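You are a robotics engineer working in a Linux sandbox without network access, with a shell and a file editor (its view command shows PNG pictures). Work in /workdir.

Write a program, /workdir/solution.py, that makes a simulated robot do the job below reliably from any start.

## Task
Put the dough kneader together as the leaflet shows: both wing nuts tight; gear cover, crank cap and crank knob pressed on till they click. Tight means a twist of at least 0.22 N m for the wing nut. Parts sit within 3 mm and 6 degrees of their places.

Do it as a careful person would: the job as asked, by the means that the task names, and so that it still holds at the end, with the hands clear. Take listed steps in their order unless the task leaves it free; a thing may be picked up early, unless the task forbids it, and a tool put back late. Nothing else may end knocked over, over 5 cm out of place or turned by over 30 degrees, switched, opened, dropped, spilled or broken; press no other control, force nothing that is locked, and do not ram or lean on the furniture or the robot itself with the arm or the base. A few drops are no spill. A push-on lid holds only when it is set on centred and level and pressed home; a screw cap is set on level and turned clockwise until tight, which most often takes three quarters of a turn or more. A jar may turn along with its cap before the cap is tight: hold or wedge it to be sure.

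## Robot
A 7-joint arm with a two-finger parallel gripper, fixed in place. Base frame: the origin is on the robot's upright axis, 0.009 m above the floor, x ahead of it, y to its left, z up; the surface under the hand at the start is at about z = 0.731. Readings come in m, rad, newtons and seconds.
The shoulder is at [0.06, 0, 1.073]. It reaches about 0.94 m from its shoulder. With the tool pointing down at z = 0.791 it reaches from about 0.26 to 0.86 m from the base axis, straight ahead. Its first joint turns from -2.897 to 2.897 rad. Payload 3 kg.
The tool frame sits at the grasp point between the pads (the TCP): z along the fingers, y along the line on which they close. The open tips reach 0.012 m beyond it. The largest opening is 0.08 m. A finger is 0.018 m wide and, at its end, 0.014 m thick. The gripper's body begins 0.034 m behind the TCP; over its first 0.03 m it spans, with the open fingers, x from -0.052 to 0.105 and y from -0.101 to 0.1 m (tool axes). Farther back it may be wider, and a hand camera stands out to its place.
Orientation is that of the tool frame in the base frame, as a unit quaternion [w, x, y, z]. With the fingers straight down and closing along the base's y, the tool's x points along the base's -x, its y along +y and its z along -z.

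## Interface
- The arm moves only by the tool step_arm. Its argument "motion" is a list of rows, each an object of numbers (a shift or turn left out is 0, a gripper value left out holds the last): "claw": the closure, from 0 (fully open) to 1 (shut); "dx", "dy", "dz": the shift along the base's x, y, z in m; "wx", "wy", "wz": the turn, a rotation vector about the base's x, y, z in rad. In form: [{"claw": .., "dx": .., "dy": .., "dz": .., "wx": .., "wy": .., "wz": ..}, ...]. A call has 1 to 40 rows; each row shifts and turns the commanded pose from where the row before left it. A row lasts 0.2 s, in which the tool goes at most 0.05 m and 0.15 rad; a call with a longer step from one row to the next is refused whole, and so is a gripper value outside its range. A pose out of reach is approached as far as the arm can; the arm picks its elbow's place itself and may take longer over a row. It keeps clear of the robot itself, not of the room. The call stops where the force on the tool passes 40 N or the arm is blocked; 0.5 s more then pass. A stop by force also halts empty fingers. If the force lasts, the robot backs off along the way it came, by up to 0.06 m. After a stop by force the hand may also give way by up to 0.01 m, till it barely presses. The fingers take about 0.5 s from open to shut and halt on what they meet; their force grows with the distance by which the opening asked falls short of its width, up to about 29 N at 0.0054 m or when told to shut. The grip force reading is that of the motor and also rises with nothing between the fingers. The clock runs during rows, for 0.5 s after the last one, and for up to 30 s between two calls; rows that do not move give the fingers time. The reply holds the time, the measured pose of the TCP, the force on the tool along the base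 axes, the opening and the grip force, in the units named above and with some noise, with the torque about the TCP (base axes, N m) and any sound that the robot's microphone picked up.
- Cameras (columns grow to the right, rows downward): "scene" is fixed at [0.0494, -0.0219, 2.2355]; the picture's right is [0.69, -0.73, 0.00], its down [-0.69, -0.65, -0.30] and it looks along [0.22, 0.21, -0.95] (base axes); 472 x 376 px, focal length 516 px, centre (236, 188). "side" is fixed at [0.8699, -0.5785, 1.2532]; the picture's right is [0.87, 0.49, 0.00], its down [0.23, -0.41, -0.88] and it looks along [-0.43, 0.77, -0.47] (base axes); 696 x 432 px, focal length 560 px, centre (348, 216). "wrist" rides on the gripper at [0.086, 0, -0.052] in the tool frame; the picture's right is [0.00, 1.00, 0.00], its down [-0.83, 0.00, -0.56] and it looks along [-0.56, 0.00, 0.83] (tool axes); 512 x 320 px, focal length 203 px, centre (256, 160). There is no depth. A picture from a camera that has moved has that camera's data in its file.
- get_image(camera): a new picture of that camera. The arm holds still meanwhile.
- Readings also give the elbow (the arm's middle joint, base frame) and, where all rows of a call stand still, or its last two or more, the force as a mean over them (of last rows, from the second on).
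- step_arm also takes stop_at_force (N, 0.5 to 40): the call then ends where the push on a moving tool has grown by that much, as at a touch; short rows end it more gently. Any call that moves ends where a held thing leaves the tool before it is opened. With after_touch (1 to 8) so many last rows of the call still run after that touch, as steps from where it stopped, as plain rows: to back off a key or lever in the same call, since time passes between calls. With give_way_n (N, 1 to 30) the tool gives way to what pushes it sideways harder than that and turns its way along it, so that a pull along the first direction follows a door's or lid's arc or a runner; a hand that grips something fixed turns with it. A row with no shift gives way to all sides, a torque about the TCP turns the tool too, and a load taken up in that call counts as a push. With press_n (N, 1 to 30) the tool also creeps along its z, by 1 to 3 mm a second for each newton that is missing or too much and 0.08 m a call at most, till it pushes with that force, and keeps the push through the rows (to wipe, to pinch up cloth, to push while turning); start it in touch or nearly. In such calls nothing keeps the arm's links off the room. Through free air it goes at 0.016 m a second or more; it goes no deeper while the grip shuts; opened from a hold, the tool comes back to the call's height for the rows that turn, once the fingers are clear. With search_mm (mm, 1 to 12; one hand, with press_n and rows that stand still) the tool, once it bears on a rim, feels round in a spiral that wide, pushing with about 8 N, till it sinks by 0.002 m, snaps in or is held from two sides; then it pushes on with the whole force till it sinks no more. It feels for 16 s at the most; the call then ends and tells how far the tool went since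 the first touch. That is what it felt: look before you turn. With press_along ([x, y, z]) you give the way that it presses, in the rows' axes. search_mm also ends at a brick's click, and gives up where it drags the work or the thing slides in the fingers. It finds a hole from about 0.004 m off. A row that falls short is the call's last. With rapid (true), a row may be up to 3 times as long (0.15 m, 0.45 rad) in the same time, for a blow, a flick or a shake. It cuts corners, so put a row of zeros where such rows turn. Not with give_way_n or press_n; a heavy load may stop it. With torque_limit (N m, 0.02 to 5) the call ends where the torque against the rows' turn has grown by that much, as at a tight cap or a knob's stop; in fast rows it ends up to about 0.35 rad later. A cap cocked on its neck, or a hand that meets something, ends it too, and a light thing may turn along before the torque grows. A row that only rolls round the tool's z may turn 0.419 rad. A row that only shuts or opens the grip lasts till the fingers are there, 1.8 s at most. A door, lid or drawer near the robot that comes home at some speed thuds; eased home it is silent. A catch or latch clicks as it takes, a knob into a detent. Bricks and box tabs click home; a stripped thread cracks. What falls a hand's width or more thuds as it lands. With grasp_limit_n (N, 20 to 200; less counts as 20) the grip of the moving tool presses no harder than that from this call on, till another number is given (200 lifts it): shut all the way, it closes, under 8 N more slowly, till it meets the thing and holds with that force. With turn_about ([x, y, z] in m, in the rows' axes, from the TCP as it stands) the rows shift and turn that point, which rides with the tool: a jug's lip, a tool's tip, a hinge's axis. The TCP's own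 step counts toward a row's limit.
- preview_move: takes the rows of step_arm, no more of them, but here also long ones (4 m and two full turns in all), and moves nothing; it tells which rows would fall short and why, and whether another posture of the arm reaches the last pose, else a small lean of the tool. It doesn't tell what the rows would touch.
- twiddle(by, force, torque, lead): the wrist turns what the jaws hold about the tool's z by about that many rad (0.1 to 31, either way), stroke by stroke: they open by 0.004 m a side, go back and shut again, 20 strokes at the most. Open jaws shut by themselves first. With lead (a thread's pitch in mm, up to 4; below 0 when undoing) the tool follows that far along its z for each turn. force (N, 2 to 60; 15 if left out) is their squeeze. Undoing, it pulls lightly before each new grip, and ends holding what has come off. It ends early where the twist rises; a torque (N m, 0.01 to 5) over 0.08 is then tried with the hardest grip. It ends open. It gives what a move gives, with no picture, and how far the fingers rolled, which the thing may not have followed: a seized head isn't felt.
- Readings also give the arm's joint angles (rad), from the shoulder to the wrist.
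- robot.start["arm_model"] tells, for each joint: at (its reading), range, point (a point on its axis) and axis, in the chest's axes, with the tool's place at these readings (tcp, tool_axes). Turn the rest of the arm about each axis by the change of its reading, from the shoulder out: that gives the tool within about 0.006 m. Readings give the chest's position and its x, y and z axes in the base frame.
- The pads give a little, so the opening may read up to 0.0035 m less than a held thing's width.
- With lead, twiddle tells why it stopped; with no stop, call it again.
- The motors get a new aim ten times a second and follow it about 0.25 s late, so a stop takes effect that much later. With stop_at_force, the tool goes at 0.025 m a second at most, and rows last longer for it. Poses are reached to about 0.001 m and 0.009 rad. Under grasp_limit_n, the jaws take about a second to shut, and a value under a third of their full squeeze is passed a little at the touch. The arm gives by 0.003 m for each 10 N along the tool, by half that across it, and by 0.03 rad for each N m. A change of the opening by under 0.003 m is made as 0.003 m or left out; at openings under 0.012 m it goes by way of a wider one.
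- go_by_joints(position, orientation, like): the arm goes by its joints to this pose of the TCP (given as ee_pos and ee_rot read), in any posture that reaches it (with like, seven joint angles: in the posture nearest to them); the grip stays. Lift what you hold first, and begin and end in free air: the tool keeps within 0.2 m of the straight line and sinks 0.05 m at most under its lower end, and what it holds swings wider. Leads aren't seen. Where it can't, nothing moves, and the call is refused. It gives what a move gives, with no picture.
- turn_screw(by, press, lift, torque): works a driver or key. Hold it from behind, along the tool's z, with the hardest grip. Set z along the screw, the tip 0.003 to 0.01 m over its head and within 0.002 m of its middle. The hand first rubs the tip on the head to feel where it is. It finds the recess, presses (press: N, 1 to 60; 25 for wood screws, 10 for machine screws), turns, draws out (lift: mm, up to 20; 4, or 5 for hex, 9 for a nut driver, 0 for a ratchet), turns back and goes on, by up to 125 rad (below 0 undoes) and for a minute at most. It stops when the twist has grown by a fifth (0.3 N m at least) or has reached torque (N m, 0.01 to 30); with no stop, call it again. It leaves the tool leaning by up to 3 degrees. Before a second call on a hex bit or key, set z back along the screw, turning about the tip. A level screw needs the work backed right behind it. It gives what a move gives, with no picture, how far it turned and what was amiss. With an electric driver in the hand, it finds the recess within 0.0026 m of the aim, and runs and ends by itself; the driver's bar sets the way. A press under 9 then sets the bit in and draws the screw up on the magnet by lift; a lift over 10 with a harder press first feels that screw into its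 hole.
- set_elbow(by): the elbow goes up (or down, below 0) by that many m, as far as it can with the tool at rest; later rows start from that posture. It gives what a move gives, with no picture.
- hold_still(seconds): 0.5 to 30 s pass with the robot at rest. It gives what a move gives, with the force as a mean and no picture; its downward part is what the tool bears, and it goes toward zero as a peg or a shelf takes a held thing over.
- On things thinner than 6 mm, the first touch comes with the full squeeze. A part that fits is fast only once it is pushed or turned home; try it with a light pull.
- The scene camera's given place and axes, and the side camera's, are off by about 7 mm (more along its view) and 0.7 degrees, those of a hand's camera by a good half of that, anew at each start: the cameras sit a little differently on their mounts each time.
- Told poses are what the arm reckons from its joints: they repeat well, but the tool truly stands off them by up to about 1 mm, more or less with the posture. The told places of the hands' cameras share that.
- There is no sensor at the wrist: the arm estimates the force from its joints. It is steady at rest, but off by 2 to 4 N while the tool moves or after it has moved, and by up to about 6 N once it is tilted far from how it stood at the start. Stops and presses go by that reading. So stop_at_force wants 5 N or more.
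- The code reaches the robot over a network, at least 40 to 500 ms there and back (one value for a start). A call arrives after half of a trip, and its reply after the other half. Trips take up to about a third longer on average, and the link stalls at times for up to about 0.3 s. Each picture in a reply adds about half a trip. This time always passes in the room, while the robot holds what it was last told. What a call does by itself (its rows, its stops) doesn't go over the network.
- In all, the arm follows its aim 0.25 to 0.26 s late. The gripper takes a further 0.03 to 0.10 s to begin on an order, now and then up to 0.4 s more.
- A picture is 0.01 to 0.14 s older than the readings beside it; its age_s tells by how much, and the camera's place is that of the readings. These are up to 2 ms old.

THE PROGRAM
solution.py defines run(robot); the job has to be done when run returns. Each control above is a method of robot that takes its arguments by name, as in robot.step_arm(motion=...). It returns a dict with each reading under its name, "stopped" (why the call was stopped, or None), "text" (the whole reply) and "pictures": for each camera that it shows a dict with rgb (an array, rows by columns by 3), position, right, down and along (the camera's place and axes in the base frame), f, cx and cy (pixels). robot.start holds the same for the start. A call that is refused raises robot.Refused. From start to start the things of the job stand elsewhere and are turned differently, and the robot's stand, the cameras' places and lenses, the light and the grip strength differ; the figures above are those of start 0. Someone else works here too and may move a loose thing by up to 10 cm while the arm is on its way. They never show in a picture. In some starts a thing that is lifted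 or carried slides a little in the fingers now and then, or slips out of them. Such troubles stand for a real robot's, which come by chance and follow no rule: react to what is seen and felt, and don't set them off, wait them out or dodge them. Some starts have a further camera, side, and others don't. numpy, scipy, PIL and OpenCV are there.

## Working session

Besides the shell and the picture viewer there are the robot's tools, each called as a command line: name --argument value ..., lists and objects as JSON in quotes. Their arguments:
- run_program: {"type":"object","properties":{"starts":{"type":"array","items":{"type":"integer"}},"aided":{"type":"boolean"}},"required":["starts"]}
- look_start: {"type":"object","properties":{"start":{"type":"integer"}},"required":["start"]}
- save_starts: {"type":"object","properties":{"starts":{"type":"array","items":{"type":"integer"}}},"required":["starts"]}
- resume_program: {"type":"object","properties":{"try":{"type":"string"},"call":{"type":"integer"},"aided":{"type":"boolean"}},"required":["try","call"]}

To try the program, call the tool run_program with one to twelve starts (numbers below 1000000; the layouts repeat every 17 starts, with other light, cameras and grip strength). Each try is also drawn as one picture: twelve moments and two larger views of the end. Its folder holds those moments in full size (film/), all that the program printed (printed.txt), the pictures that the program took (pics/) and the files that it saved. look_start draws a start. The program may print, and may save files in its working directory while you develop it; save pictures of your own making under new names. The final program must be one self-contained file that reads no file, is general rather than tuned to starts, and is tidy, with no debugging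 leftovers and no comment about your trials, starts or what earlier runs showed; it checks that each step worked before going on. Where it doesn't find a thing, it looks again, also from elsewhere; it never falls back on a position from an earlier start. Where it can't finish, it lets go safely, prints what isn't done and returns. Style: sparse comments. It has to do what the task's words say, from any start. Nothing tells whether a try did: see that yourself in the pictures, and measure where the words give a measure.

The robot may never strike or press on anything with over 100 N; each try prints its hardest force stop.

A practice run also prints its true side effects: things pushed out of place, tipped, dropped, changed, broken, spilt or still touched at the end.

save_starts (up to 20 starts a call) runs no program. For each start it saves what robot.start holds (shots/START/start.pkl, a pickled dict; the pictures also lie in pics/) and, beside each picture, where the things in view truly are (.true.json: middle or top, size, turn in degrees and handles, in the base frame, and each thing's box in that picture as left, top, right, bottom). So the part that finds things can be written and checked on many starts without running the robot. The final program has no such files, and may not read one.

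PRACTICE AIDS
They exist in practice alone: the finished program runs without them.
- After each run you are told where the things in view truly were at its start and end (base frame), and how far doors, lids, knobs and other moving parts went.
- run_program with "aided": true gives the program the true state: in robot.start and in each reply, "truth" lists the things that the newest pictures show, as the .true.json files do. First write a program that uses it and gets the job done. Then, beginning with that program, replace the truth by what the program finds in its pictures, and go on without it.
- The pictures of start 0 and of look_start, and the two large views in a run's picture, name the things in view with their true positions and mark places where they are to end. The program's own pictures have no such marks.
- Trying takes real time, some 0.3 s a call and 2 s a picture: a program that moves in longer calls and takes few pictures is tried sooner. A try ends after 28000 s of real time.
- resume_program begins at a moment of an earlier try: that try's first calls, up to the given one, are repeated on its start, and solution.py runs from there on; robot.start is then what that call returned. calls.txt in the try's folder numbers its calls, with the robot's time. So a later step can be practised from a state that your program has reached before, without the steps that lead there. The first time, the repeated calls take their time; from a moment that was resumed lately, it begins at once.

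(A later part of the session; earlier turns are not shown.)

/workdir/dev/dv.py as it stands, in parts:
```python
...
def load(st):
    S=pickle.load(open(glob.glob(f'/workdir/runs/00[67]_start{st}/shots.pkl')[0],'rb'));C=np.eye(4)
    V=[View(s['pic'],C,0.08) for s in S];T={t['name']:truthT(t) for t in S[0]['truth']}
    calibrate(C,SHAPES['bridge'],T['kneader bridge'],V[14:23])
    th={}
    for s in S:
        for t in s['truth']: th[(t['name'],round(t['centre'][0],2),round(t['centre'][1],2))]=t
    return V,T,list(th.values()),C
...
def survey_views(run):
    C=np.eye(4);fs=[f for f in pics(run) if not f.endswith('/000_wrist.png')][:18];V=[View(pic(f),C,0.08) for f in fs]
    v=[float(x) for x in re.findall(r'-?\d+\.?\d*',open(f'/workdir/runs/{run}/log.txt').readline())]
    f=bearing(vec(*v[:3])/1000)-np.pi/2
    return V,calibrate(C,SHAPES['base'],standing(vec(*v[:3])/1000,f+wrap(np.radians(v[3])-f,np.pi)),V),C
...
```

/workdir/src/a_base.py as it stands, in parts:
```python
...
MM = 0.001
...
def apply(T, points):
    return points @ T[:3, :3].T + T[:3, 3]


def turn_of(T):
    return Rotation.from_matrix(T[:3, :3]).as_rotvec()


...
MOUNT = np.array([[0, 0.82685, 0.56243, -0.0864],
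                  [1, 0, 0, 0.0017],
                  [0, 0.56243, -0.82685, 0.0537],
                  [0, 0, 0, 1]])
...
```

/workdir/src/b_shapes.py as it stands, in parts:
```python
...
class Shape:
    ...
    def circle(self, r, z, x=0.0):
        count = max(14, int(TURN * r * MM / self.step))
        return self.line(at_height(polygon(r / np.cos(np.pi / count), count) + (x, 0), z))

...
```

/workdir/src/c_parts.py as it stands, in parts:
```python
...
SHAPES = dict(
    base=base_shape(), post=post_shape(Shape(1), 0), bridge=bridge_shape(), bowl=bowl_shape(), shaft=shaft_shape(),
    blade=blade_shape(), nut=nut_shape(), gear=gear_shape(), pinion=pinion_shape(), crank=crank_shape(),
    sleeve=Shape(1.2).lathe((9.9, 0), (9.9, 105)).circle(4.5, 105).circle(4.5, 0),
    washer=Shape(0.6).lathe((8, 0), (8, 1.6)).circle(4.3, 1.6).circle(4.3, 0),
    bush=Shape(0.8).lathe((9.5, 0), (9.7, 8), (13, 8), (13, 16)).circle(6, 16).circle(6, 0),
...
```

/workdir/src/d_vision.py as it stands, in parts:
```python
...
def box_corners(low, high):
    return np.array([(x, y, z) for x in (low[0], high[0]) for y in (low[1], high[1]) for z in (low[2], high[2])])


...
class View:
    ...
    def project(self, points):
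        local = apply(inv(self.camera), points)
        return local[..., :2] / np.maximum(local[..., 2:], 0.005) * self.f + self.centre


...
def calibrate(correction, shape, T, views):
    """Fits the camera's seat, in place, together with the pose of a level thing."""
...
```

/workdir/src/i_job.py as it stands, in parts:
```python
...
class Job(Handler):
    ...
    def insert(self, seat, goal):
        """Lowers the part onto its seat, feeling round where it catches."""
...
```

View /workdir/tmp/w.png

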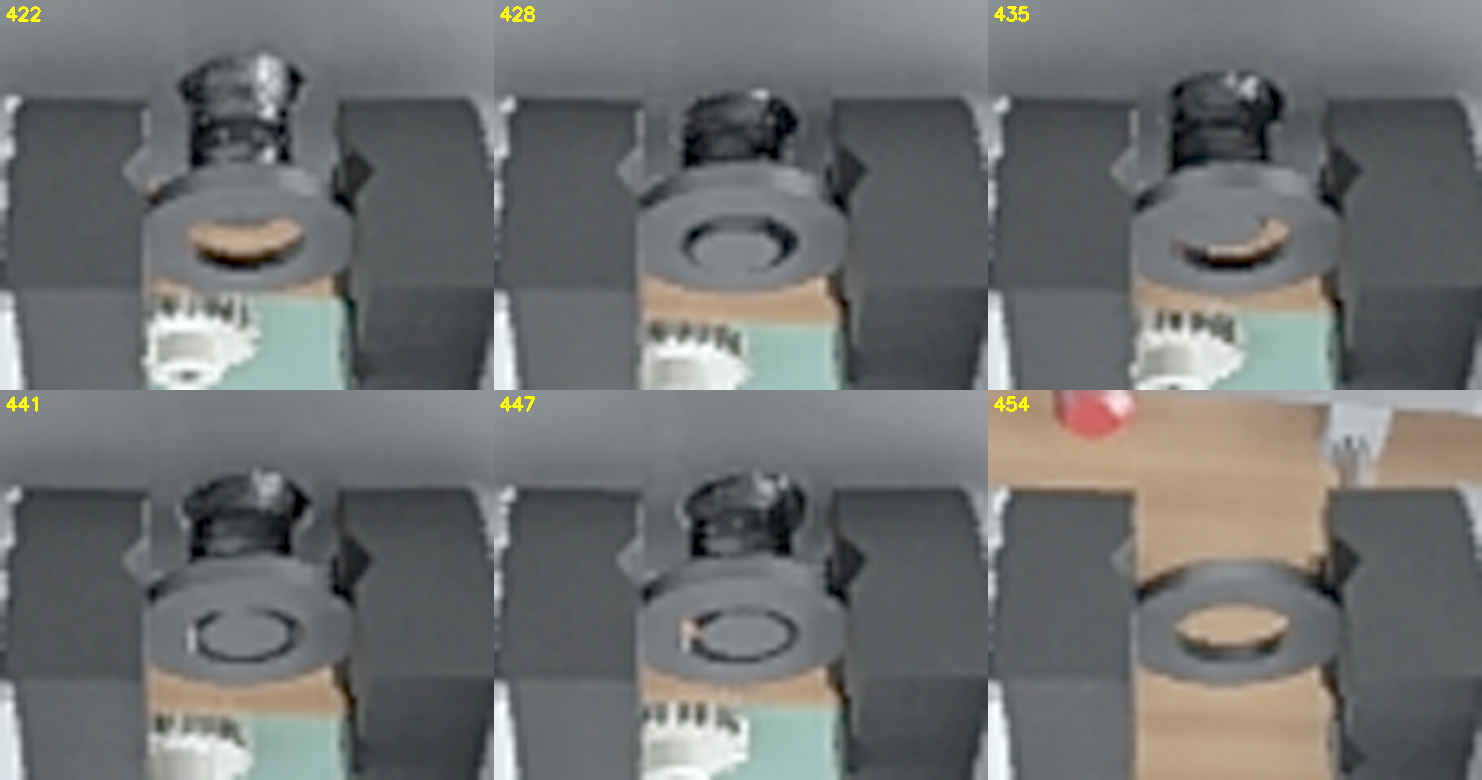

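```bash
cd /workdir && cat > tmp/bias.py <<'E'
import sys,re,glob,pickle,numpy as np
from scipy.spatial.transform import Rotation as R
np.set_printoptions(precision=1,suppress=True,linewidth=200)
num=lambda s:[float(x) for x in re.findall(r'-?\d+\.?\d*(?:e-?\d+)?',s)]
sys.path.insert(0,'/workdir/dev')
for d in sys.argv[1:]:
    z=[];c=0
    try: L=open(d+'/log.txt').readlines()
    except: continue
    for l in L:
        if l.startswith('  closed'): c=1
        elif c and l.startswith('   track'): z.append(num(l)[2]);c=0
    try:
        s=pickle.load(open(d+'/state_survey.pkl','rb'));C=s['seat']
        print(d[5:],'med %.2f'%np.median(z),'seat',C[:3,3]*1000,np.degrees(R.from_matrix(C[:3,:3]).as_rotvec()).round(2),'table %.1f'%(s['d']['table']*1000),L[0].split('tilt')[1].strip()[:18])
    except Exception as e: print(d,e)
E
python3 tmp/bias.py runs/044* runs/042* runs/037* runs/035* runs/034* 2>&1 | cut -c1-170; grep -n "def calibrate" -B1 -A50 src/*.py | cut -d- -f3- | cut -c1-130
```

```text
044_start116 med 1.29 seat [-6.9  5.2  3.9] [0.4 0.4 0.1] table 730.3 [2.6 0.2] 0.774515
044_start117 med 0.15 seat [ 0.9  2.9 -0.5] [ 0.1 -0.1  0.4] table 740.9 [ 0. -0.] 0.925663
044_start118 med 0.04 seat [3.  3.  6.1] [-0.1  0.1  0.3] table 749.5 [0. 0.] 0.67364911
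042_start103 med 0.18 seat [ 0.8 -2.3 -1.8] [-0.   0.  -0.1] table 737.8 [0. 0.] 0.84585262
042_start104 med -0.01 seat [-2.9 -2.3  1.7] [ 0.1  0.2 -0.2] table 743.8 [0. 0.] 0.88131973
042_start105 med -0.07 seat [-2.2 -0.2 -0.6] [-0.1  0.2 -0.1] table 736.8 [ 0. -0.] 0.940411
042_start106 med 0.02 seat [-4.5  3.9  3.1] [ 0.2 -0.1 -0.4] table 739.9 [0. 0.] 0.67729749
042_start107 med 0.50 seat [-0.6 -2.2 -0.6] [0.1 0.2 0.2] table 737.6 [ 0. -0.] 0.864753
042_start108 med -0.13 seat [0.3 1.1 3.1] [-0.1  0.4  0.1] table 742.9 [0. 0.] 0.81068614
042_start109 med 0.14 seat [-1.7  0.5 -1.4] [ 0.2 -0.1 -0.3] table 734.7 [ 0. -0.] 0.850879
042_start110 med 0.12 seat [-0.2 -1.1  6. ] [ 0.3 -0.   0.2] table 740.5 [ 0. -0.] 0.928416
042_start111 med -0.35 seat [-2.6  1.6  3.3] [ 0.5 -0.4  0.1] table 739.4 [ 0. -0.] 0.750342
042_start112 med 0.16 seat [-4.  -0.9  2.8] [ 0.6 -0.  -0.3] table 742.9 [ 0. -0.] 0.757763
042_start113 med 0.40 seat [ 0.7 -2.1 -2.1] [-0.  -0.3 -0.1] table 735.7 [0. 0.] 0.88820644
042_start99 med 0.12 seat [-3.4  2.8  4.5] [ 0.3 -0.   0.4] table 744.5 [0. 0.] 0.77916907
037_start102 med 0.59 seat [-1.1 -3.4 -2.7] [ 0.6 -0.1 -0.1] table 740.3 [ 0. -0.] 0.727207
037_start93 med -0.26 seat [-1.   1.3  3.1] [ 0.3 -0.1 -0.1] table 748.6 [ 0. -0.] 0.880992
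037_start99 med 0.26 seat [-3.4  2.9  4.4] [ 0.3 -0.   0.4] table 744.5 [0. 0.] 0.77181200
035_start75 med 0.17 seat [-4.3 -2.9  8.7] [-0.4 -0.1 -0. ] table 737.5 [0. 0.] 0.70191860
035_start80 med -0.17 seat [-7.2 -0.   2.8] [0.1 0.2 0.2] table 733.4 [ 0. -0.] 0.697734
035_start81 med -0.18 seat [-2.1 -0.3 -1.6] [-0.2 -0.1  0.1] table 733.1 [0. 0.] 0.77325364
035_start82 med -0.21 seat [-4.  -2.8  1.5] [-0.4 -0.4 -0.7] table 730.8 [1.5 0.5] 0.724680
035_start83 med 0.42 seat [-4.7  0.8  0.4] [-0.2  0.6  0.2] table 743.5 [ 0. -0.] 0.891751
035_start84 med 0.41 seat [-2.8  0.3 -1.8] [-0.1 -0.3 -0.3] table 731.3 [0. 0.] 0.70673690
035_start85 med 0.26 seat [-4.6 -5.8  3.4] [0.3 0.1 0.6] table 749.7 [ 0. -0.] 0.727233
035_start86 med 0.19 seat [ 3.5 -0.8  6. ] [-0.3 -0.1 -0.3] table 740.0 [0. 0.] 0.80395795
035_start87 med 0.21 seat [-2.2  3.2 -0.5] [ 0.3 -0.1 -0.2] table 744.6 [ 0. -0.] 0.838705
035_start88 med -0.27 seat [ 0.2 -0.1  2.6] [ 0.1 -0.1  0.1] table 738.1 [0. 0.] 0.94551833
035_start89 med 0.05 seat [-0.4  1.3  3.2] [ 0.5 -0.   0.1] table 744.8 [ 0. -0.] 1.012150
035_start90 med 0.28 seat [-1.9 -4.9  0.2] [ 0.1 -0.   0.2] table 748.8 [0. 0.] 0.80925034
034_start68 med 0.21 seat [-6.5  2.2  1.5] [0.4 0.  0.2] table 745.2 [ 0. -0.] 0.630786
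034_start69 med 0.27 seat [-0.4 -2.3 -3.5] [0.  0.7 0.2] table 747.5 [ 0. -0.] 0.718770
034_start70 med -0.01 seat [ 2.8 -3.5 -0.1] [-0.  -0.  -0.1] table 733.3 [ 0. -0.] 0.802477
034_start71 med -0.20 seat [-1.6 -0.8 -2.1] [ 0. -0. -0.] table 740.8 [ 0. -0.] 0.862596
034_start72 med 0.23 seat [-2.1  3.4  4. ] [ 0.1  0.  -0. ] table 740.1 [ 0. -0.] 0.804688
034_start73 med 0.15 seat [0.7 0.6 2.2] [0.4 0.3 0.2] table 749.2 [ 0. -0.] 0.802545
034_start74 med -0.27 seat [-2.5  1.8  8.8] [-0.1  0.1  0.4] table 745.3 [ 0. -0.] 0.735449
034_start75 med 0.24 seat [-4.4 -3.   8.6] [-0.4 -0.1  0. ] table 737.6 [0. 0.] 0.69433939
034_start76 med 0.13 seat [-0.7 -4.3  6.4] [-0.2 -0.2  0.2] table 747.4 [ 0. -0.] 0.875349
034_start77 med -0.24 seat [-1.2 -5.4  8.4] [0.  0.1 0.5] table 729.5 [ 0. -0.] 0.883021
034_start78 med 0.11 seat [-3.5 -0.9  8.8] [-0.3 -0.1  0.2] table 748.3 [ 0. -0.] 0.751876
034_start79 med 0.36 seat [ 1.7 -1.1 -3.4] [ 0.3 -0.   0.3] table 744.7 [ 0. -0.] 0.817273

src/d_vision.py:155:def calibrate(correction, shape, T, views):
    """Fits the camera's seat, in place, together with the pose of a level thing."""
    for sigma in (8, 5, 3, 2, 1, 0.7, 0.7):
        prior = sigma ** 2 * np.r_[1, 1, 1, 1e9, 1e9, 1, np.full(3, 2e5), np.full(3, 1e5)]
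        lines = outlines(shape, T, views)
        for line in lines:
            line.search(T, 2.5 * sigma)
        for _ in range(5):
            H, g = np.diag(prior), -prior * np.r_[np.zeros(6), correction[:3, 3], turn_of(correction)]
            for line in lines:
                own, seat, gap, weight = line.pull(T, sigma)
                J = np.c_[own, seat]
                H, g = H + (J.T * weight) @ J, g + J.T @ (weight * gap)
            steps = 1.5 * np.linalg.solve(H, g).reshape(2, 2, 3)
            T, correction[:] = T @ pose(*steps[0]), correction @ pose(*steps[1])
    return standing(T[:3, 3], yaw_of(T))
```

```bash
cd /workdir && cat src/g_bench.py
```

```text
# ---------------------------------------------------------------- finding the things

SURE, LIKELY = 0.88, 0.72
SURVEY = ((0, .1), (-.2, .12), (-.42, .1), (-.48, -.1), (-.3, -.16), (-.12, -.16), (.06, -.16), (.24, -.16),
          (.45, -.15), (.52, .04), (.32, 0), (.16, .02), (.22, .27), (.42, .25))


class Thing:
    def __init__(self, kind):
        self.kind, self.T, self.merit = kind, None, 0
        self.fitted = self.fallen = False
        self.leads, self.not_at, self.misses, self.set_downs = [], [], [], 0

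    @property
    def middle(self):
        return apply(self.T, self.kind.middle)

    @property
    def cloud(self):
        return apply(self.T, self.kind.shape.cloud)

    @property
    def top(self):
        return vec(*self.middle[:2], self.cloud[:, 2].max())


def overview(place, height=0.3):
    r = radius(place)
    out = r - np.clip(r - 0.05, 0.25, 0.61)
    return viewing(place, bearing(place), np.arctan2(out, height) - 0.597, np.hypot(out, height))


def thinned(points):
    points = points[np.argsort(-points[:, 2])]
    cells = np.floor(points / (3 * MM, 3 * MM, 8 * MM)) @ (1e7, 1e3, 1)
    return points[np.unique(cells, return_index=True)[1]]


class Bench:
    """Knows where the things are and moves the hand between them."""

    def __init__(self, robot):
        self.arm = Arm(robot)
        self.things = [Thing(kind) for kind in KINDS.values()
                       for _ in range(2 if kind.name in ("sleeve", "nut", "washer") else 1)]
        self.base, self.held = self.things[0], None
        self.hold = self.pinch = np.eye(4)
        self.felt, self.props, self.doubted = np.zeros((0, 3)), [], np.zeros(3)
        self.table = self.stations = self.ground = None

    def part(self, name, fitted=True):
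        return next((thing for thing in self.things
                     if thing.kind.name == name and (thing.fitted == fitted or thing is self.base)), None)

    def lying(self, *but):
        return [thing for thing in self.things if thing.T is not None and thing is not self.held and thing not in but]

    def obstacles(self, *but):
        clouds = [thing.cloud for thing in self.lying(*but)]
        return thinned(np.vstack([self.felt, self.ground.fence] + self.props + clouds))

    def skyline(self):
        return max(thing.top[2] for thing in self.lying())

    def seeing(self, views, *things):
        """The views, told what may hide these things in them."""
        for view in views:
            view.covers = [(other.kind.shape, other.T) for other in self.lying(*things)]
            if self.held and self.held not in things:
                view.covers.append((self.held.kind.shape, view.hand @ self.hold))
        return views

    def bulk(self, opening=None):
        """Boxes round the hand and what it holds."""
        boxes = np.r_[hand_boxes(self.arm.width), finger_boxes(opening or self.arm.width)]
        if self.held:
            load = apply(self.hold, self.held.kind.shape.cloud)
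            boxes = np.r_[boxes, [(load.min(0), load.max(0))]]
        return boxes

    def mind_forearm(self, points, T):
        """Makes sure that the forearm will be clear when the hand goes on to T."""
        if T[2, 2] < 0.9 or Forearm(T, self.arm.elbow).room(points, self.table) < 0.015:
            self.arm.raise_elbow()
        log('   forearm %.0f' % (1000 * Forearm(T, self.arm.elbow).room(points, self.table))) if Forearm(T, self.arm.elbow).room(points, self.table) < 0.03 else 0
        if Forearm(T, self.arm.elbow).room(points, self.table) < 4 * MM:
            raise Trouble("the forearm has no room")

    def travel(self, T, opening=None):
        """Goes up as far as need be, across and down to T; by touch where the way down is tight."""
        arm, points, boxes = self.arm, self.obstacles(), self.bulk(opening)

        def clear(hand, margin=4 * MM):
            return (room(points, hand, boxes) > margin and lowest(hand, BODY) > self.table + 0.06
                    and min(room(points, hand, BODY), leeway(points, hand, self.table + 0.04)) > 0.015)

        far = norm((T - arm.aim)[:2, 3]) > 0.12
        floor = 0.02 + (self.skyline() if far else self.table)
        for top in max(arm.aim[2, 3], T[2, 3]) + np.arange(0, 0.4, 0.01):
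            ends = reachable(at_level(arm.aim, top)), reachable(at_level(T, top))
            if (min(lowest(end, boxes) for end in ends) > floor
                    and all(clear(hand, 0.015) for hand in swing(*ends, 0.025, 0.2))):
                break
        stride, turn = (0.035, 0.13) if self.held else (0.06, 0.3)
        low = [ends[1], *itertools.takewhile(clear, straight(ends[1], T, 0.01))][-1]
        near = reachable(at_level(T, min(top, low[2, 3] + 0.04)))
        path = straight(arm.aim, ends[0], 0.03) + [ends[0]] + swing(*ends, stride, turn) + [ends[1]]
        path += straight(ends[1], near, 0.025) + straight(near, low, 0.01) + [low] * 2
        done = arm.follow(list(map(reachable, path)), opening, rapid=not self.held)
        if done:
            self.mind_forearm(points, T)
        if done and not alike(low, T, 1 * MM, 0.01):
            log('   tight', show(inv(T) @ low))
            done = arm.line(T, 4 * MM, stop_at_force=12)
        log('   travel stopped', extra(arm), show(inv(T) @ arm.hand), arm.joints) if not done else 0
        if not done and not alike(arm.hand, T, 0.01, 0.05):
            raise Trouble("the arm was stopped on its way")
        arm.trust(0.3)

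    def look_from(self, T):
        """A picture from well above the things."""
        self.arm.follow(swing(self.arm.aim, T, 0.08, 0.33) + [T] * 3, 0.08, rapid=True)
        self.arm.raise_elbow()
        return self.arm.look()

    def circle(self, place):
        """Close pictures from three sides of a place."""
        arm, points, views = self.arm, self.obstacles(), []
        if abs(arm.joints[2]) > 1.6 and not self.held:
            way = bearing(self.base.middle)
            self.travel(at_level(standing(SHOULDER + 0.59 * heading(way), way), self.table + 0.32))
            log('  untwist', arm.joints)
            arm.untwist()
            log('  untwisted', arm.joints, extra(arm))
        opening = None if self.held else 0.08
        rolls = (-1.2, 0, 1.2) if radius(place) > 0.81 else (-1.3, 0.8, 2.9)
        for roll in rolls[::1 if roll_of(arm.aim) < rolls[1] else -1]:
            for rise in np.arange(0.04, 0.3, 0.01):
                hand = reachable(standing(place + UP * rise, bearing(place) + roll))
                if (room(points, hand, self.bulk(opening)) > 0.02 and hand[2, 3] > self.table + 0.07
                        and leeway(points, hand, self.table) > 0.02):
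                    break
            self.travel(hand, opening)
            views.append(arm.look())
        arm.raise_elbow()
        return views

    def plausible(self, thing, T, merit):
        """Whether the thing can lie at T: on something, and not where another thing shows better."""
        cloud, middle = apply(T, thing.kind.shape.cloud[::3]), apply(T, thing.kind.middle)
        for other in self.lying(thing):
            buried = other.kind.shape.hides(apply(inv(other.T), cloud + 2 * MM * UP), apply(inv(other.T), middle + UP))
            solid = other is self.base or other.merit > SURE > merit and other.kind.name not in ("bowl", "bridge")
            if buried.mean() > (0.1 if solid else 0.9):
                return False
        highest = 0.2 if thing.fallen and norm((middle - self.base.middle)[:2]) < 0.15 else 0.026
        return -8 * MM < cloud[:, 2].min() - self.table < highest and not self.ground.at(self.ground.foreign, middle)

    def places(self, thing, views, rest):
        """Where the thing's tint shows: on the table, the base or, after a fall, the bridge."""
        grids, bridge = [self.ground.grid], self.part("bridge")
        if thing.fallen:
            grids += [level_grid(self.base.T @ shift(z=z * MM), (-0.15, 0.15), (-half, half), Ground.CELL)
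                      for z, half in [(DECK, 0.09)] + [(BRIDGE_TOP, 0.04)] * bool(bridge)]
        places, merits = map(np.concatenate, zip(*[likely_places(thing.kind, views, grid, rest) for grid in grids]))
        return [place for place in places[np.argsort(-merits)] if not self.ground.at(self.ground.foreign, place)
                and all(norm((place - other)[:2]) > 0.02 for other in thing.not_at)]

    def search(self, thing, views):
        """The poses in which the views may show the thing, with their merits, best first."""
        kind, leads = thing.kind, []
        self.seeing(views, thing)
        for rests, tries in ((kind.rests[:1], 30), (kind.rests[1:], 5)):
            for place in self.places(thing, views, rests[0])[:tries] if rests else []:
                if leads and leads[0][1] > SURE:
                    break
                T, merit = max((identify(kind, place, views, rest) for rest in rests), key=second)
                if merit > 0.5 and self.plausible(thing, T, merit):
                    leads = sorted(leads + [(T, merit)], key=second, reverse=True)
        return leads[:3]

    def look_over(self, places):
        """Pictures from above of these places on the table."""
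        height = max(0.3, self.skyline() - self.table + 0.15)
        self.arm.line(reachable(at_level(self.arm.aim, max(self.arm.aim[2, 3], self.table + height - 0.1))), 0.03)
        return [self.look_from(overview(place, height)) for place in places]

    def survey(self):
        """Finds the base, the seat of the camera and then all the parts."""
        arm, base = self.arm, self.base
        views = [View(picture, np.eye(4)) for name, picture in arm.robot.start["pictures"].items() if name != "wrist"]
        views.append(arm.look())
        grid = level_grid(shift(z=0.74), (-0.3, 0.95), (-0.9, 0.9), 0.01)
        for place in likely_places(base.kind, views, grid)[0][:3]:
            views = [self.look_from(viewing(place, bearing(place) + roll, lean, 0.36))
                     for roll, lean in ((-1.5, -0.1), (0, -0.2), (1.5, -0.1), (3, -0.3))]
            place = [*likely_places(base.kind, views, grid)[0], place][0]
            base.T, base.merit = identify(base.kind, place, views, np.eye(4))
            log('base', show(base.T), base.merit)
            if base.merit > 0.5:
                break
        else:
            raise Trouble("the base is nowhere to be seen")
        facing = bearing(place) - np.pi / 2
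        base.T = standing(base.T[:3, 3], facing + wrap(yaw_of(base.T) - facing, np.pi))
        self.table = base.T[2, 3]
        self.stations = apply(base.T, at_height(SURVEY, 0))
        self.take_stock(views + self.look_over(self.stations))
        for thing in self.things:
            if thing.merit < SURE:
                with contextlib.suppress(Trouble):
                    self.locate(thing)
        self.note_props()

    def note_props(self):
        """The pegs and bars on which parts stand stay behind on the boards."""
        for thing in self.lying():
            if thing.kind.name in PROPS and thing.T[2, 3] > self.table + 5 * MM and thing.T[2, 2] > 0.98:
                yaw = yaw_of(thing.T if thing.kind.period else self.base.T)
                self.props.append(apply(standing(thing.T[:3, 3], yaw), PROPS[thing.kind.name].cloud))

    def take_stock(self, views):
        base = self.base
        base.T = calibrate(self.arm.seat, base.kind.shape, base.T, views)
        self.table, self.ground = base.T[2, 3], Ground(base.T)
        for thing in self.things[1:]:
            (thing.T, thing.merit), *thing.leads = self.search(thing, views) or [(None, 0)]
            log(thing.kind.name, thing.T is not None and show(inv(base.T) @ thing.T), '%.2f' % thing.merit)
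            if thing.kind.name == "cover":
                self.ground.chart(self.seeing(views))

    def examine(self, thing, views):
        """The thing's pose and merit in close views of the place where it should be."""
        kind = thing.kind
        self.seeing(views, thing)
        T, merit = refine(kind, thing.T, views, 6)
        log('  closeup', kind.name, show(inv(thing.T) @ T), '%.2f' % merit)
        if merit < SURE or T[2, 2] < 0.99 or thing.fallen:
            place = vec(*thing.middle[:2], max(self.table, thing.cloud[:, 2].min() - 8 * MM))
            tries = [(T, merit)] + [identify(kind, place, views, rest) for rest in kind.rests]
            best = max(tries, key=second)[1]
            enough = np.clip(0.8, best - 0.2, best)
            T, merit = max(tries, key=lambda found: (found[1] >= enough, evidence(kind, found[0], views)))
            log('  rescan', kind.name, show(inv(self.base.T) @ T), '%.2f' % merit, np.array([m for _, m in tries]))
        T = levelled(kind, T, views)
        return keyed(kind, T, views) if kind.name in HEXES else T, merit

    def confirm(self, thing):
        """How well close pictures show the thing about where it is thought to be."""
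        for _ in range(2):
            T, merit = self.examine(thing, self.circle(thing.top))
            if merit < 0.55 or not self.plausible(thing, T, merit):
                break
            moved = norm(apply(T, thing.kind.middle) - thing.middle)
            self.move(thing, T)
            if moved < 0.015:
                return merit
        return 0

    def locate(self, thing):
        """Looks closely at a thing, and further and further round if it has gone.
        A faint sighting counts for more the longer no better one turns up."""
        rounds = [self.stations + 0.02 * k * heading(2 * k) for k in (1, 2, 3)]
        leads, thing.leads, best = thing.leads, [], (None, 0)
        if thing.T is not None:
            leads = [(thing.T, thing.merit)] * bool(thing.merit) + leads
            rounds.insert(0, at_height(thing.middle[:2] + polygon(0.09, 4, bearing(thing.middle)), self.table))
        for searches, places in enumerate([None] + rounds):
            if searches:
                leads = self.search(thing, self.look_over(places))
                log('  searched', thing.kind.name, [(show(inv(self.base.T) @ T), '%.2f' % m) for T, m in leads])
            for T, _ in leads:
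                self.move(thing, T)
                merit = self.confirm(thing)
                best = max(best, (thing.T, merit), key=second)
                if merit > LIKELY:
                    break
                thing.not_at += [thing.middle] * (searches > 1)
            if best[1] > LIKELY - 0.04 * searches:
                thing.merit = best[1]
                return self.move(thing, best[0])
        thing.not_at = []
        raise Lost(f"the {thing.kind.name} is nowhere to be seen")

    def move(self, thing, T):
        """Notes a new pose; what is fitted moves with the base."""
        if thing is self.base:
            T = standing(T[:3, 3], yaw_of(thing.T) + wrap(yaw_of(T) - yaw_of(thing.T), np.pi))
            self.table = T[2, 3]
            for part in self.things:
                if part.fitted:
                    part.T = T @ inv(thing.T) @ part.T
        thing.T = T
```

```bash
cd /workdir && sed -n 1,175p src/d_vision.py; cat > tmp/cal.py <<'E'
import sys;sys.path.insert(0,'/workdir/dev')
from dv import *
from multiprocessing import Pool
def f(run):
    out=[]
    t=time.process_time()
    V,T,C=survey_views(run)
    s=lambda:f"{C[:3,3]*1000} {np.degrees(turn_of(C))} z {T[2,3]*1000:.1f}"
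    out.append(run+' '+s()+' cpu %.1f'%(time.process_time()-t))
    for k in range(3):
        T=calibrate(C,SHAPES['base'],T,V);out.append('      '+s())
    return '\n'.join(out)
for r in Pool(4).map(f,sys.argv[1:]): print(r)
E
nproc; python3 tmp/cal.py 044_start116 044_start117 042_start107 037_start102 035_start80 035_start82
```

```text
# ---------------------------------------------------------------- pictures and fitting

SLOPE_UNIT = np.float32(1 / 32)


def box_corners(low, high):
    return np.array([(x, y, z) for x in (low[0], high[0]) for y in (low[1], high[1]) for z in (low[2], high[2])])


def finger_boxes(opening):
    """Boxes (hand frame) round the pads and fingers."""
    half = opening / 2 / MM
    one = [((-9.5, half - 0.5, -12), (9.5, half + 14.5, 9)), ((-10.5, half + 2, 9), (10.5, half + 21, 20)),
           ((-11, half, 20), (11, half + 27, 45))]
    other = [((a[0], -b[1], a[2]), (b[0], -a[1], b[2])) for a, b in one]
    return np.array(one + other) * MM


def sample(image, uv):
    flat = uv.reshape(-1, 1, 2) if uv.ndim == 2 else uv
    values = cv2.remap(image, flat.astype(np.float32), None, cv2.INTER_LINEAR)
    return values[:, 0] if uv.ndim == 2 else values


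class View:
    """A picture with its camera; correction is shared by all pictures of one camera."""

    def __init__(self, picture, correction, opening=None):
        axes = np.c_[picture["right"], picture["down"], picture["along"]]
        self.told = pose(picture["position"], Rotation.from_matrix(axes).as_rotvec())
        self.hand = self.told @ inv(MOUNT)
        self.correction, self.cast, self.f = correction, (0, 0), picture["f"]
        self.centre = vec(picture["cx"], picture["cy"]) - 0.5
        self.rgb = np.ascontiguousarray(picture["rgb"], np.uint8)
        self.free = np.zeros(self.rgb.shape[:2], np.uint8)
        self.free[3:-3, 3:-3] = 255
        self.covers, self.tints, self._shadows = [], {}, {}
        r, g, b = cv2.split(self.rgb.astype(np.float32))
        image = cv2.GaussianBlur(cv2.merge([(r + g + b) / 3, (r - g) * 0.7, ((r + g) / 2 - b) * 0.6]), (0, 0), 0.6)
        self.slopes = [cv2.Scharr(image, cv2.CV_32F, 1 - k, k).astype(np.int16) for k in (0, 1)]
        if opening is not None:
            self.free[-14:] = 0
            for low, high in finger_boxes(opening):
                uv = self.project(apply(self.hand, box_corners(low - 0.7 * MM, high + 0.7 * MM)))
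                cv2.fillConvexPoly(self.free, cv2.convexHull(np.round(uv).astype(np.int32)), 0)

    @property
    def camera(self):
        return self.told @ self.correction

    def unexplained(self):
        """The free pixels that show no known thing."""
        mask = self.free.copy()
        for shape, T in self.covers:
            if T.tobytes() not in self._shadows:
                self._shadows[T.tobytes()] = np.flatnonzero(cv2.dilate(silhouette(self, [(shape, T)]), np.ones((3, 3))))
            mask.flat[self._shadows[T.tobytes()]] = 0
        return mask

    def project(self, points):
        local = apply(inv(self.camera), points)
        return local[..., :2] / np.maximum(local[..., 2:], 0.005) * self.f + self.centre


class Outline:
    """The edges of a shape that one view shows."""
    WEAK = 2.5

    def __init__(self, shape, T, view, most=2000):
        self.view = view
        eye = view.camera[:3, 3]
        points, tangents = shape.edges(apply(inv(T), eye), most)
        world = apply(T, points)
        keep = sample(view.free, view.project(world)) == 255 if len(points) else np.zeros(0, bool)
        for other, place in view.covers:
            if keep.any():
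                keep[keep] = ~other.hides(apply(inv(place), world[keep]), apply(inv(place), eye))
        self.points, self.tangents, self.share = points[keep], tangents[keep], keep.sum() / max(len(keep), 1)

    def draw(self, T):
        uv = self.view.project(apply(T, self.points))
        way = self.view.project(apply(T, self.points + self.tangents * 1e-4)) - uv
        length = norm(way)
        return uv, unit(way)[:, ::-1] * (1, -1), length / max(length.max(), 1e-9)

    def strength(self, uv, normals):
        """Gradient across the edge, and from 0 to 1 how much it looks like one."""
        gx, gy = (sample(slope, uv) * SLOPE_UNIT for slope in self.view.slopes)
        nx, ny = normals[..., :1].astype(np.float32), normals[..., 1:].astype(np.float32)
        across, along = ((gx * nx + gy * ny) ** 2).sum(-1), ((gy * nx - gx * ny) ** 2).sum(-1)
        return np.sqrt(across), across / (across + 4 * along + self.WEAK ** 2)

    def support(self, T, aside):
        uv, normals, weight = self.draw(T)
        return (self.strength(uv + aside, normals)[1] * weight).sum(), weight.sum()

    def search(self, T, reach):
        self.uv, self.normals, self.weight = self.draw(T)
        steps = np.arange(-np.ceil(reach) - 1, np.ceil(reach) + 1.5)
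        slope, quality = self.strength(self.uv[:, None] + steps[:, None] * self.normals[:, None], self.normals[:, None])
        before, here, after = slope[:, :-2], slope[:, 1:-1], slope[:, 2:]
        peak = (here > before) & (here >= after)
        self.offsets = steps[1:-1] + peak * 0.5 * (after - before) / np.maximum(2 * here - before - after, 1e-6)
        self.quality = quality[:, 1:-1] * peak

    def pull(self, T, sigma):
        """Jacobians for the shape's and the camera's twist, residuals and weights."""
        relative = inv(self.view.camera) @ T
        local = apply(relative, self.points)
        flat = local[:, :2] / local[:, 2:]
        moved = ((flat * self.view.f + self.view.centre - self.uv) * self.normals).sum(1)
        gaps = self.offsets - moved[:, None]
        votes = self.quality * np.exp(-0.5 * (gaps / sigma) ** 2)
        total = votes.sum(1) + 1e-9
        grade = np.c_[self.normals, -(self.normals * flat).sum(1)] * self.view.f / local[:, 2:]
        own = grade @ relative[:3, :3]
        return (np.c_[own, np.cross(self.points, own)], -np.c_[grade, np.cross(local, grade)],
                (votes * gaps).sum(1) / total, self.weight * total / (total + 0.25))


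def outlines(shape, T, views):
    return [line for line in (Outline(shape, T, view) for view in views) if len(line.points) > 5]


def match(lines, T, aside=0):
    """From 0 to 1: how much of the expected edges the pictures show."""
    found, expected = np.sum([(0, 1e-6)] + [line.support(T, aside) for line in lines], 0)
    return found / expected


def fit(shape, T, views, slack, sigmas=(2.5, 1.5, 1.0, 0.7), about=None):
    """Moves T till the edges agree. slack is the doubt (mm, degrees) along the axes of the frame about."""
    pivot = np.eye(4) if about is None else inv(T) @ about
    carry = np.kron(np.eye(2), pivot[:3, :3])
    carry[:3, 3:] = np.cross(pivot[:3, 3], pivot[:3, :3].T).T
    prior = 1 / (vec(*slack) * np.repeat((MM, np.pi / 180), 3) + 1e-7) ** 2
    first, lines = T @ pivot, []
    for stage, sigma in enumerate(sigmas):
        if stage % 2 == 0:
            lines = outlines(shape, T, views)
        for line in lines:
            line.search(T, 2.5 * sigma)
        for _ in range(4):
            drift = inv(first) @ T @ pivot
            H, g = np.diag(prior), -prior * np.r_[drift[:3, 3], turn_of(drift)]
            for line in lines:
                J, _, gap, weight = line.pull(T, sigma)
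                J, weight = J @ carry, weight * 0.2 / sigma ** 2
                H, g = H + (J.T * weight) @ J / 1.5, g + J.T @ (weight * gap)
            step = np.linalg.solve(H, g)
            T = T @ pivot @ pose(step[:3], step[3:]) @ inv(pivot)
    return T, match(lines, T)


def calibrate(correction, shape, T, views):
    """Fits the camera's seat, in place, together with the pose of a level thing."""
    for sigma in (8, 5, 3, 2, 1, 0.7, 0.7):
        prior = sigma ** 2 * np.r_[1, 1, 1, 1e9, 1e9, 1, np.full(3, 2e5), np.full(3, 1e5)]
        lines = outlines(shape, T, views)
        for line in lines:
            line.search(T, 2.5 * sigma)
        for _ in range(5):
            H, g = np.diag(prior), -prior * np.r_[np.zeros(6), correction[:3, 3], turn_of(correction)]
            for line in lines:
                own, seat, gap, weight = line.pull(T, sigma)
                J = np.c_[own, seat]
                H, g = H + (J.T * weight) @ J, g + J.T @ (weight * gap)
            steps = 1.5 * np.linalg.solve(H, g).reshape(2, 2, 3)
            T, correction[:] = T @ pose(*steps[0]), correction @ pose(*steps[1])
    return standing(T[:3, 3], yaw_of(T))
2
044_start116 [-6.9   5.24  3.88] [0.37 0.36 0.09] z 729.9 cpu 0.6
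      [-6.9   5.24  3.88] [0.37 0.36 0.09] z 729.9
      [-6.9   5.24  3.88] [0.37 0.36 0.09] z 729.9
      [-6.9   5.24  3.88] [0.37 0.36 0.09] z 729.9
044_start117 [ 0.92  2.88 -0.43] [ 0.13 -0.11  0.44] z 740.9 cpu 0.7
      [ 0.92  2.88 -0.43] [ 0.13 -0.11  0.44] z 740.9
      [ 0.92  2.88 -0.43] [ 0.13 -0.11  0.44] z 740.9
      [ 0.92  2.87 -0.43] [ 0.13 -0.11  0.44] z 740.9
042_start107 [-0.67 -2.17 -0.31] [0.1  0.26 0.18] z 738.0 cpu 0.7
      [-0.67 -2.17 -0.31] [0.1  0.26 0.18] z 738.0
      [-0.67 -2.17 -0.31] [0.1  0.26 0.18] z 738.0
      [-0.67 -2.16 -0.31] [0.1  0.26 0.18] z 738.0
037_start102 [-1.05 -3.44 -2.73] [ 0.56 -0.09 -0.07] z 741.0 cpu 0.6
      [-1.05 -3.44 -2.73] [ 0.56 -0.09 -0.07] z 741.0
      [-1.05 -3.44 -2.74] [ 0.56 -0.09 -0.07] z 741.0
      [-1.05 -3.44 -2.74] [ 0.56 -0.09 -0.07] z 741.0
035_start80 [-7.22 -0.01  2.77] [0.12 0.23 0.25] z 733.3 cpu 0.6
      [-7.22 -0.    2.76] [0.12 0.23 0.25] z 733.3
      [-7.22 -0.    2.76] [0.12 0.23 0.25] z 733.3
      [-7.22 -0.    2.77] [0.12 0.23 0.25] z 733.3
035_start82 [-3.97 -2.77  1.55] [-0.44 -0.42 -0.67] z 730.2 cpu 0.7
      [-3.97 -2.77  1.55] [-0.44 -0.42 -0.67] z 730.3
      [-3.97 -2.77  1.55] [-0.44 -0.42 -0.67] z 730.3
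      [-3.97 -2.77  1.54] [-0.44 -0.42 -0.67] z 730.3
```

```bash
cd /workdir && cat src/a_base.py | sed -n 1,200p | grep -n "MOUNT\|FLIP" ; cat src/b_shapes.py; cat > tmp/pad.py <<'E'
import sys;sys.path.insert(0,'/workdir/dev')
from dv import *
ims=[]
for run in ('044_start116','044_start117','042_start105'):
    V,T,C=survey_views(run)
    for v in (V[1],V[6]):
        k=5;im=cv2.resize(v.rgb[190:290,85:185,::-1],None,fx=k,fy=k,interpolation=cv2.INTER_CUBIC);im=(255*(im/255.)**0.6).astype('u1')
        for p in v.project(apply(v.hand,MM*box_corners((-9,40,-12),(9,54,9)))).tolist()+v.project(apply(v.hand,MM*box_corners((-9,-54,-12),(9,-40,9)))).tolist():
            cv2.circle(im,(int((p[0]-85+.5)*k),int((p[1]-190+.5)*k)),2,(255,0,255),-1)
        ims.append(im)
cv2.imwrite('/workdir/tmp/w.png',np.vstack([np.hstack(ims[0::2]),np.hstack(ims[1::2])]))
print(MOUNT)
E
python3 tmp/pad.py
```

```text
105:FLIP = pose(turn=(0, np.pi, 0))
107:MOUNT = np.array([[0, 0.82685, 0.56243, -0.0864],
127:    return leaning(target, yaw, lean) @ pose(-MOUNT[:3, 3] - MOUNT[:3, 2] * distance)
# ---------------------------------------------------------------- shapes (given in mm)

def polygon(r, sides, phase=0.0):
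    angles = phase + np.arange(sides) * TURN / sides
    return r * np.c_[np.cos(angles), np.sin(angles)]


def hexagon(flats):
    return polygon(flats / np.sqrt(3), 6, np.pi / 6)


def rectangle(x0, x1, half):
    return np.array([(x0, -half), (x1, -half), (x1, half), (x0, half)], float)


def cog(count, flank, phase=0.0):
    tooth = [complex(r, -w) for r, w in flank] + [complex(r, w) for r, w in flank[::-1]]
    rim = np.outer(np.exp(1j * (phase + np.arange(count) * TURN / count)), tooth).ravel()
    return np.c_[rim.real, rim.imag]


def at_height(outline, z):
    return np.c_[outline, np.full(len(outline), z)]


class Shape:
    """Edge points, round walls and hiding faces of a rigid thing."""

    def __init__(self, step):
        self.step = step * MM
        self.points, self.tangents = np.zeros((0, 3)), np.zeros((0, 3))
        self.walls, self.faces = np.zeros((0, 5)), np.zeros((0, 3, 3))
        self.cloud = np.zeros((0, 3))

    def _between(self, a, b, step):
        count = max(1, int(round(norm(b - a) / step)))
        return a + np.outer((np.arange(count) + 0.5) / count, b - a)

    def _edge(self, a, b):
        points = self._between(a, b, self.step)
        self.points = np.r_[self.points, points]
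        self.tangents = np.r_[self.tangents, np.tile(unit(b - a), (len(points), 1))]

    def _skin(self, rings, capped=True):
        for low, high in zip(rings, rings[1:]):
            self.cloud = np.vstack([self.cloud] + [self._between(a, b, 4 * MM) for a, b in zip(low, high)])
        for ring in rings:
            self.cloud = np.vstack([self.cloud, ring] + [self._between(a, b, 4 * MM) for a, b in
                                                         zip(ring, np.roll(ring, -1, 0)) if norm(b - a) > 5 * MM])
        if capped:
            rings = [rings[0] * 0 + rings[0].mean(0)] + rings + [rings[-1] * 0 + rings[-1].mean(0)]
        for a, d in zip(rings, rings[1:]):
            b, c = np.roll(a, -1, 0), np.roll(d, -1, 0)
            self.faces = np.r_[self.faces, np.stack([a, b, c], 1), np.stack([a, c, d], 1)]
        normals = np.cross(self.faces[:, 1] - self.faces[:, 0], self.faces[:, 2] - self.faces[:, 0])
        solid = norm(normals) > 1e-9
        self.faces, self.normals = self.faces[solid], unit(normals[solid])
        self.bounds = np.array([self.cloud.min(0), self.cloud.max(0)])

    def every(self, step):
        self.step = step * MM
        return self

    def line(self, ring):
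        for a, b in zip(ring * MM, np.roll(ring * MM, -1, 0)):
            self._edge(a, b)
        return self

    def circle(self, r, z, x=0.0):
        count = max(14, int(TURN * r * MM / self.step))
        return self.line(at_height(polygon(r / np.cos(np.pi / count), count) + (x, 0), z))

    def socket(self, z):
        return self.line(at_height(hexagon(10.3), z))

    def lathe(self, *profile, x=0.0, sides=16):
        """Profile points are (r, z); a third entry marks a bend that shows no edge."""
        for r, z, *smooth in profile:
            if not smooth:
                self.circle(r, z, x)
        corners = np.array([p[:2] for p in profile]) * MM
        for a, b in zip(corners, corners[1:]):
            if b[1] > a[1]:
                rz = self._between(a, b, self.step)
                slope = (b[0] - a[0]) / (b[1] - a[1])
                self.walls = np.r_[self.walls, [(x * MM, 0, z, r, slope) for r, z in rz]]
        self._skin([at_height(polygon(r, sides) + (x * MM, 0), z) for r, z in corners])
        return self

    def loft(self, *rings):
        for ring in rings:
            self.line(ring)
        rings = [ring * MM for ring in rings]
        ways = unit(np.roll(rings[0], -1, 0) - rings[0])
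        for k in np.flatnonzero((ways * np.roll(ways, 1, 0)).sum(1) < 0.7):
            for low, high in zip(rings, rings[1:]):
                self._edge(low[k], high[k])
        self._skin(rings)
        return self

    def prism(self, outline, z0, z1):
        return self.loft(at_height(outline, z0), at_height(outline, z1))

    def fin(self, outline, thickness, start=(0, 0), angle=0.0):
        """An upright plate; its outline is (distance from start, z)."""
        T = standing((*start, 0), angle)
        return self.loft(*[apply(T, np.array([(x, y, z) for x, z in outline]))
                           for y in (thickness / 2, -thickness / 2)])

    def hides(self, points, eye):
        rays = (points - eye).astype(np.float32)
        spans = (self.bounds - eye)[:, None] / (rays + 1e-9)
        if not (spans.min(0).max(1) < np.minimum(spans.max(0).min(1), 1)).any():
            return np.zeros(len(points), bool)
        faces = self.faces[((self.faces[:, 0] - eye) * self.normals).sum(1) < -1e-5] - eye
        blend = np.linalg.inv(faces).astype(np.float32)
        a, b, c = (rays @ blend[:, :, k].T for k in range(3))
        behind = a + b + c > 1 + (0.4 * MM / norm(rays))[:, None]
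        return (behind & (np.minimum(np.minimum(a, b), c) > -1e-4)).any(1)

    def edges(self, eye, most):
        """Points and tangents of the edges and outlines seen from eye."""
        way = eye - self.walls[:, :3]
        r, slope = self.walls[:, 3], self.walls[:, 4]
        cosine = (r + slope * way[:, 2]) / np.maximum(norm(way[:, :2]), 1e-6)
        has = abs(cosine) < 1
        points, tangents = [self.points], [self.tangents]
        for side in (-1, 1):
            angle = np.arctan2(way[has, 1], way[has, 0]) + side * np.arccos(cosine[has])
            out = np.c_[np.cos(angle), np.sin(angle), 0 * angle]
            points.append(self.walls[has, :3] + out * r[has, None])
            tangents.append(unit(out * slope[has, None] + UP))
        stride = 1 + sum(map(len, points)) // most
        points, tangents = np.vstack(points)[::stride], np.vstack(tangents)[::stride]
        seen = ~self.hides(points, eye)
        return points[seen], tangents[seen]


[[ 0.    0.83  0.56 -0.09]
 [ 1.    0.    0.    0.  ]
 [ 0.    0.56 -0.83  0.05]
 [ 0.    0.    0.    1.  ]]
```

View /workdir/tmp/w.png

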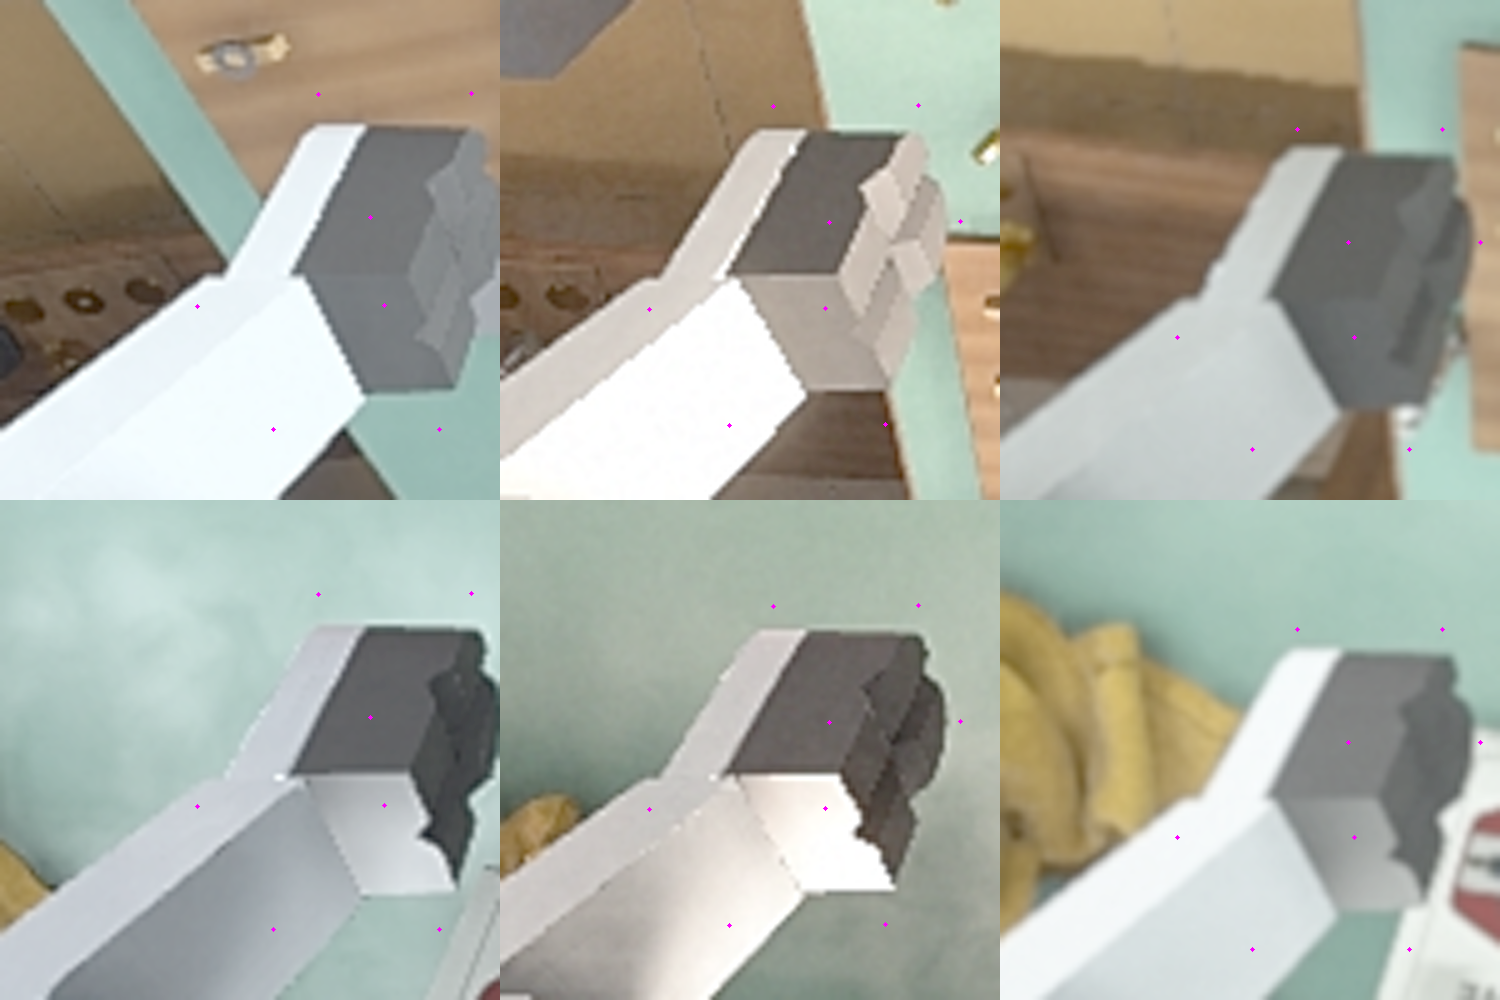

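save_starts --starts '[99,102,103,104,105,106,107,108,109,110,111,112,113,116,117,118,93,75,80,82]'

```text
shots/99: start.pkl, pics/000_scene.true.json, pics/000_wrist.true.json, pics/000_side.true.json
shots/102: start.pkl, pics/000_scene.true.json, pics/000_wrist.true.json, pics/000_side.true.json
shots/103: start.pkl, pics/000_scene.true.json, pics/000_wrist.true.json, pics/000_side.true.json
shots/104: start.pkl, pics/000_scene.true.json, pics/000_wrist.true.json, pics/000_side.true.json
shots/105: start.pkl, pics/000_scene.true.json, pics/000_wrist.true.json, pics/000_side.true.json
shots/106: start.pkl, pics/000_scene.true.json, pics/000_wrist.true.json, pics/000_side.true.json
shots/107: start.pkl, pics/000_scene.true.json, pics/000_wrist.true.json, pics/000_side.true.json
shots/108: start.pkl, pics/000_scene.true.json, pics/000_wrist.true.json, pics/000_side.true.json
shots/109: start.pkl, pics/000_scene.true.json, pics/000_wrist.true.json, pics/000_side.true.json
shots/110: start.pkl, pics/000_scene.true.json, pics/000_wrist.true.json, pics/000_side.true.json
shots/111: start.pkl, pics/000_scene.true.json, pics/000_wrist.true.json, pics/000_side.true.json
shots/112: start.pkl, pics/000_scene.true.json, pics/000_wrist.true.json, pics/000_side.true.json
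shots/113: start.pkl, pics/000_scene.true.json, pics/000_wrist.true.json, pics/000_side.true.json
shots/116: start.pkl, pics/000_scene.true.json, pics/000_wrist.true.json, pics/000_side.true.json
shots/117: start.pkl, pics/000_scene.true.json, pics/000_wrist.true.json, pics/000_side.true.json
shots/118: start.pkl, pics/000_scene.true.json, pics/000_wrist.true.json, pics/000_side.true.json
shots/93: start.pkl, pics/000_scene.true.json, pics/000_wrist.true.json, pics/000_side.true.json
shots/75: start.pkl, pics/000_scene.true.json, pics/000_wrist.true.json, pics/000_side.true.json
shots/80: start.pkl, pics/000_scene.true.json, pics/000_wrist.true.json, pics/000_side.true.json
shots/82: start.pkl, pics/000_scene.true.json, pics/000_wrist.true.json, pics/000_side.true.json
```

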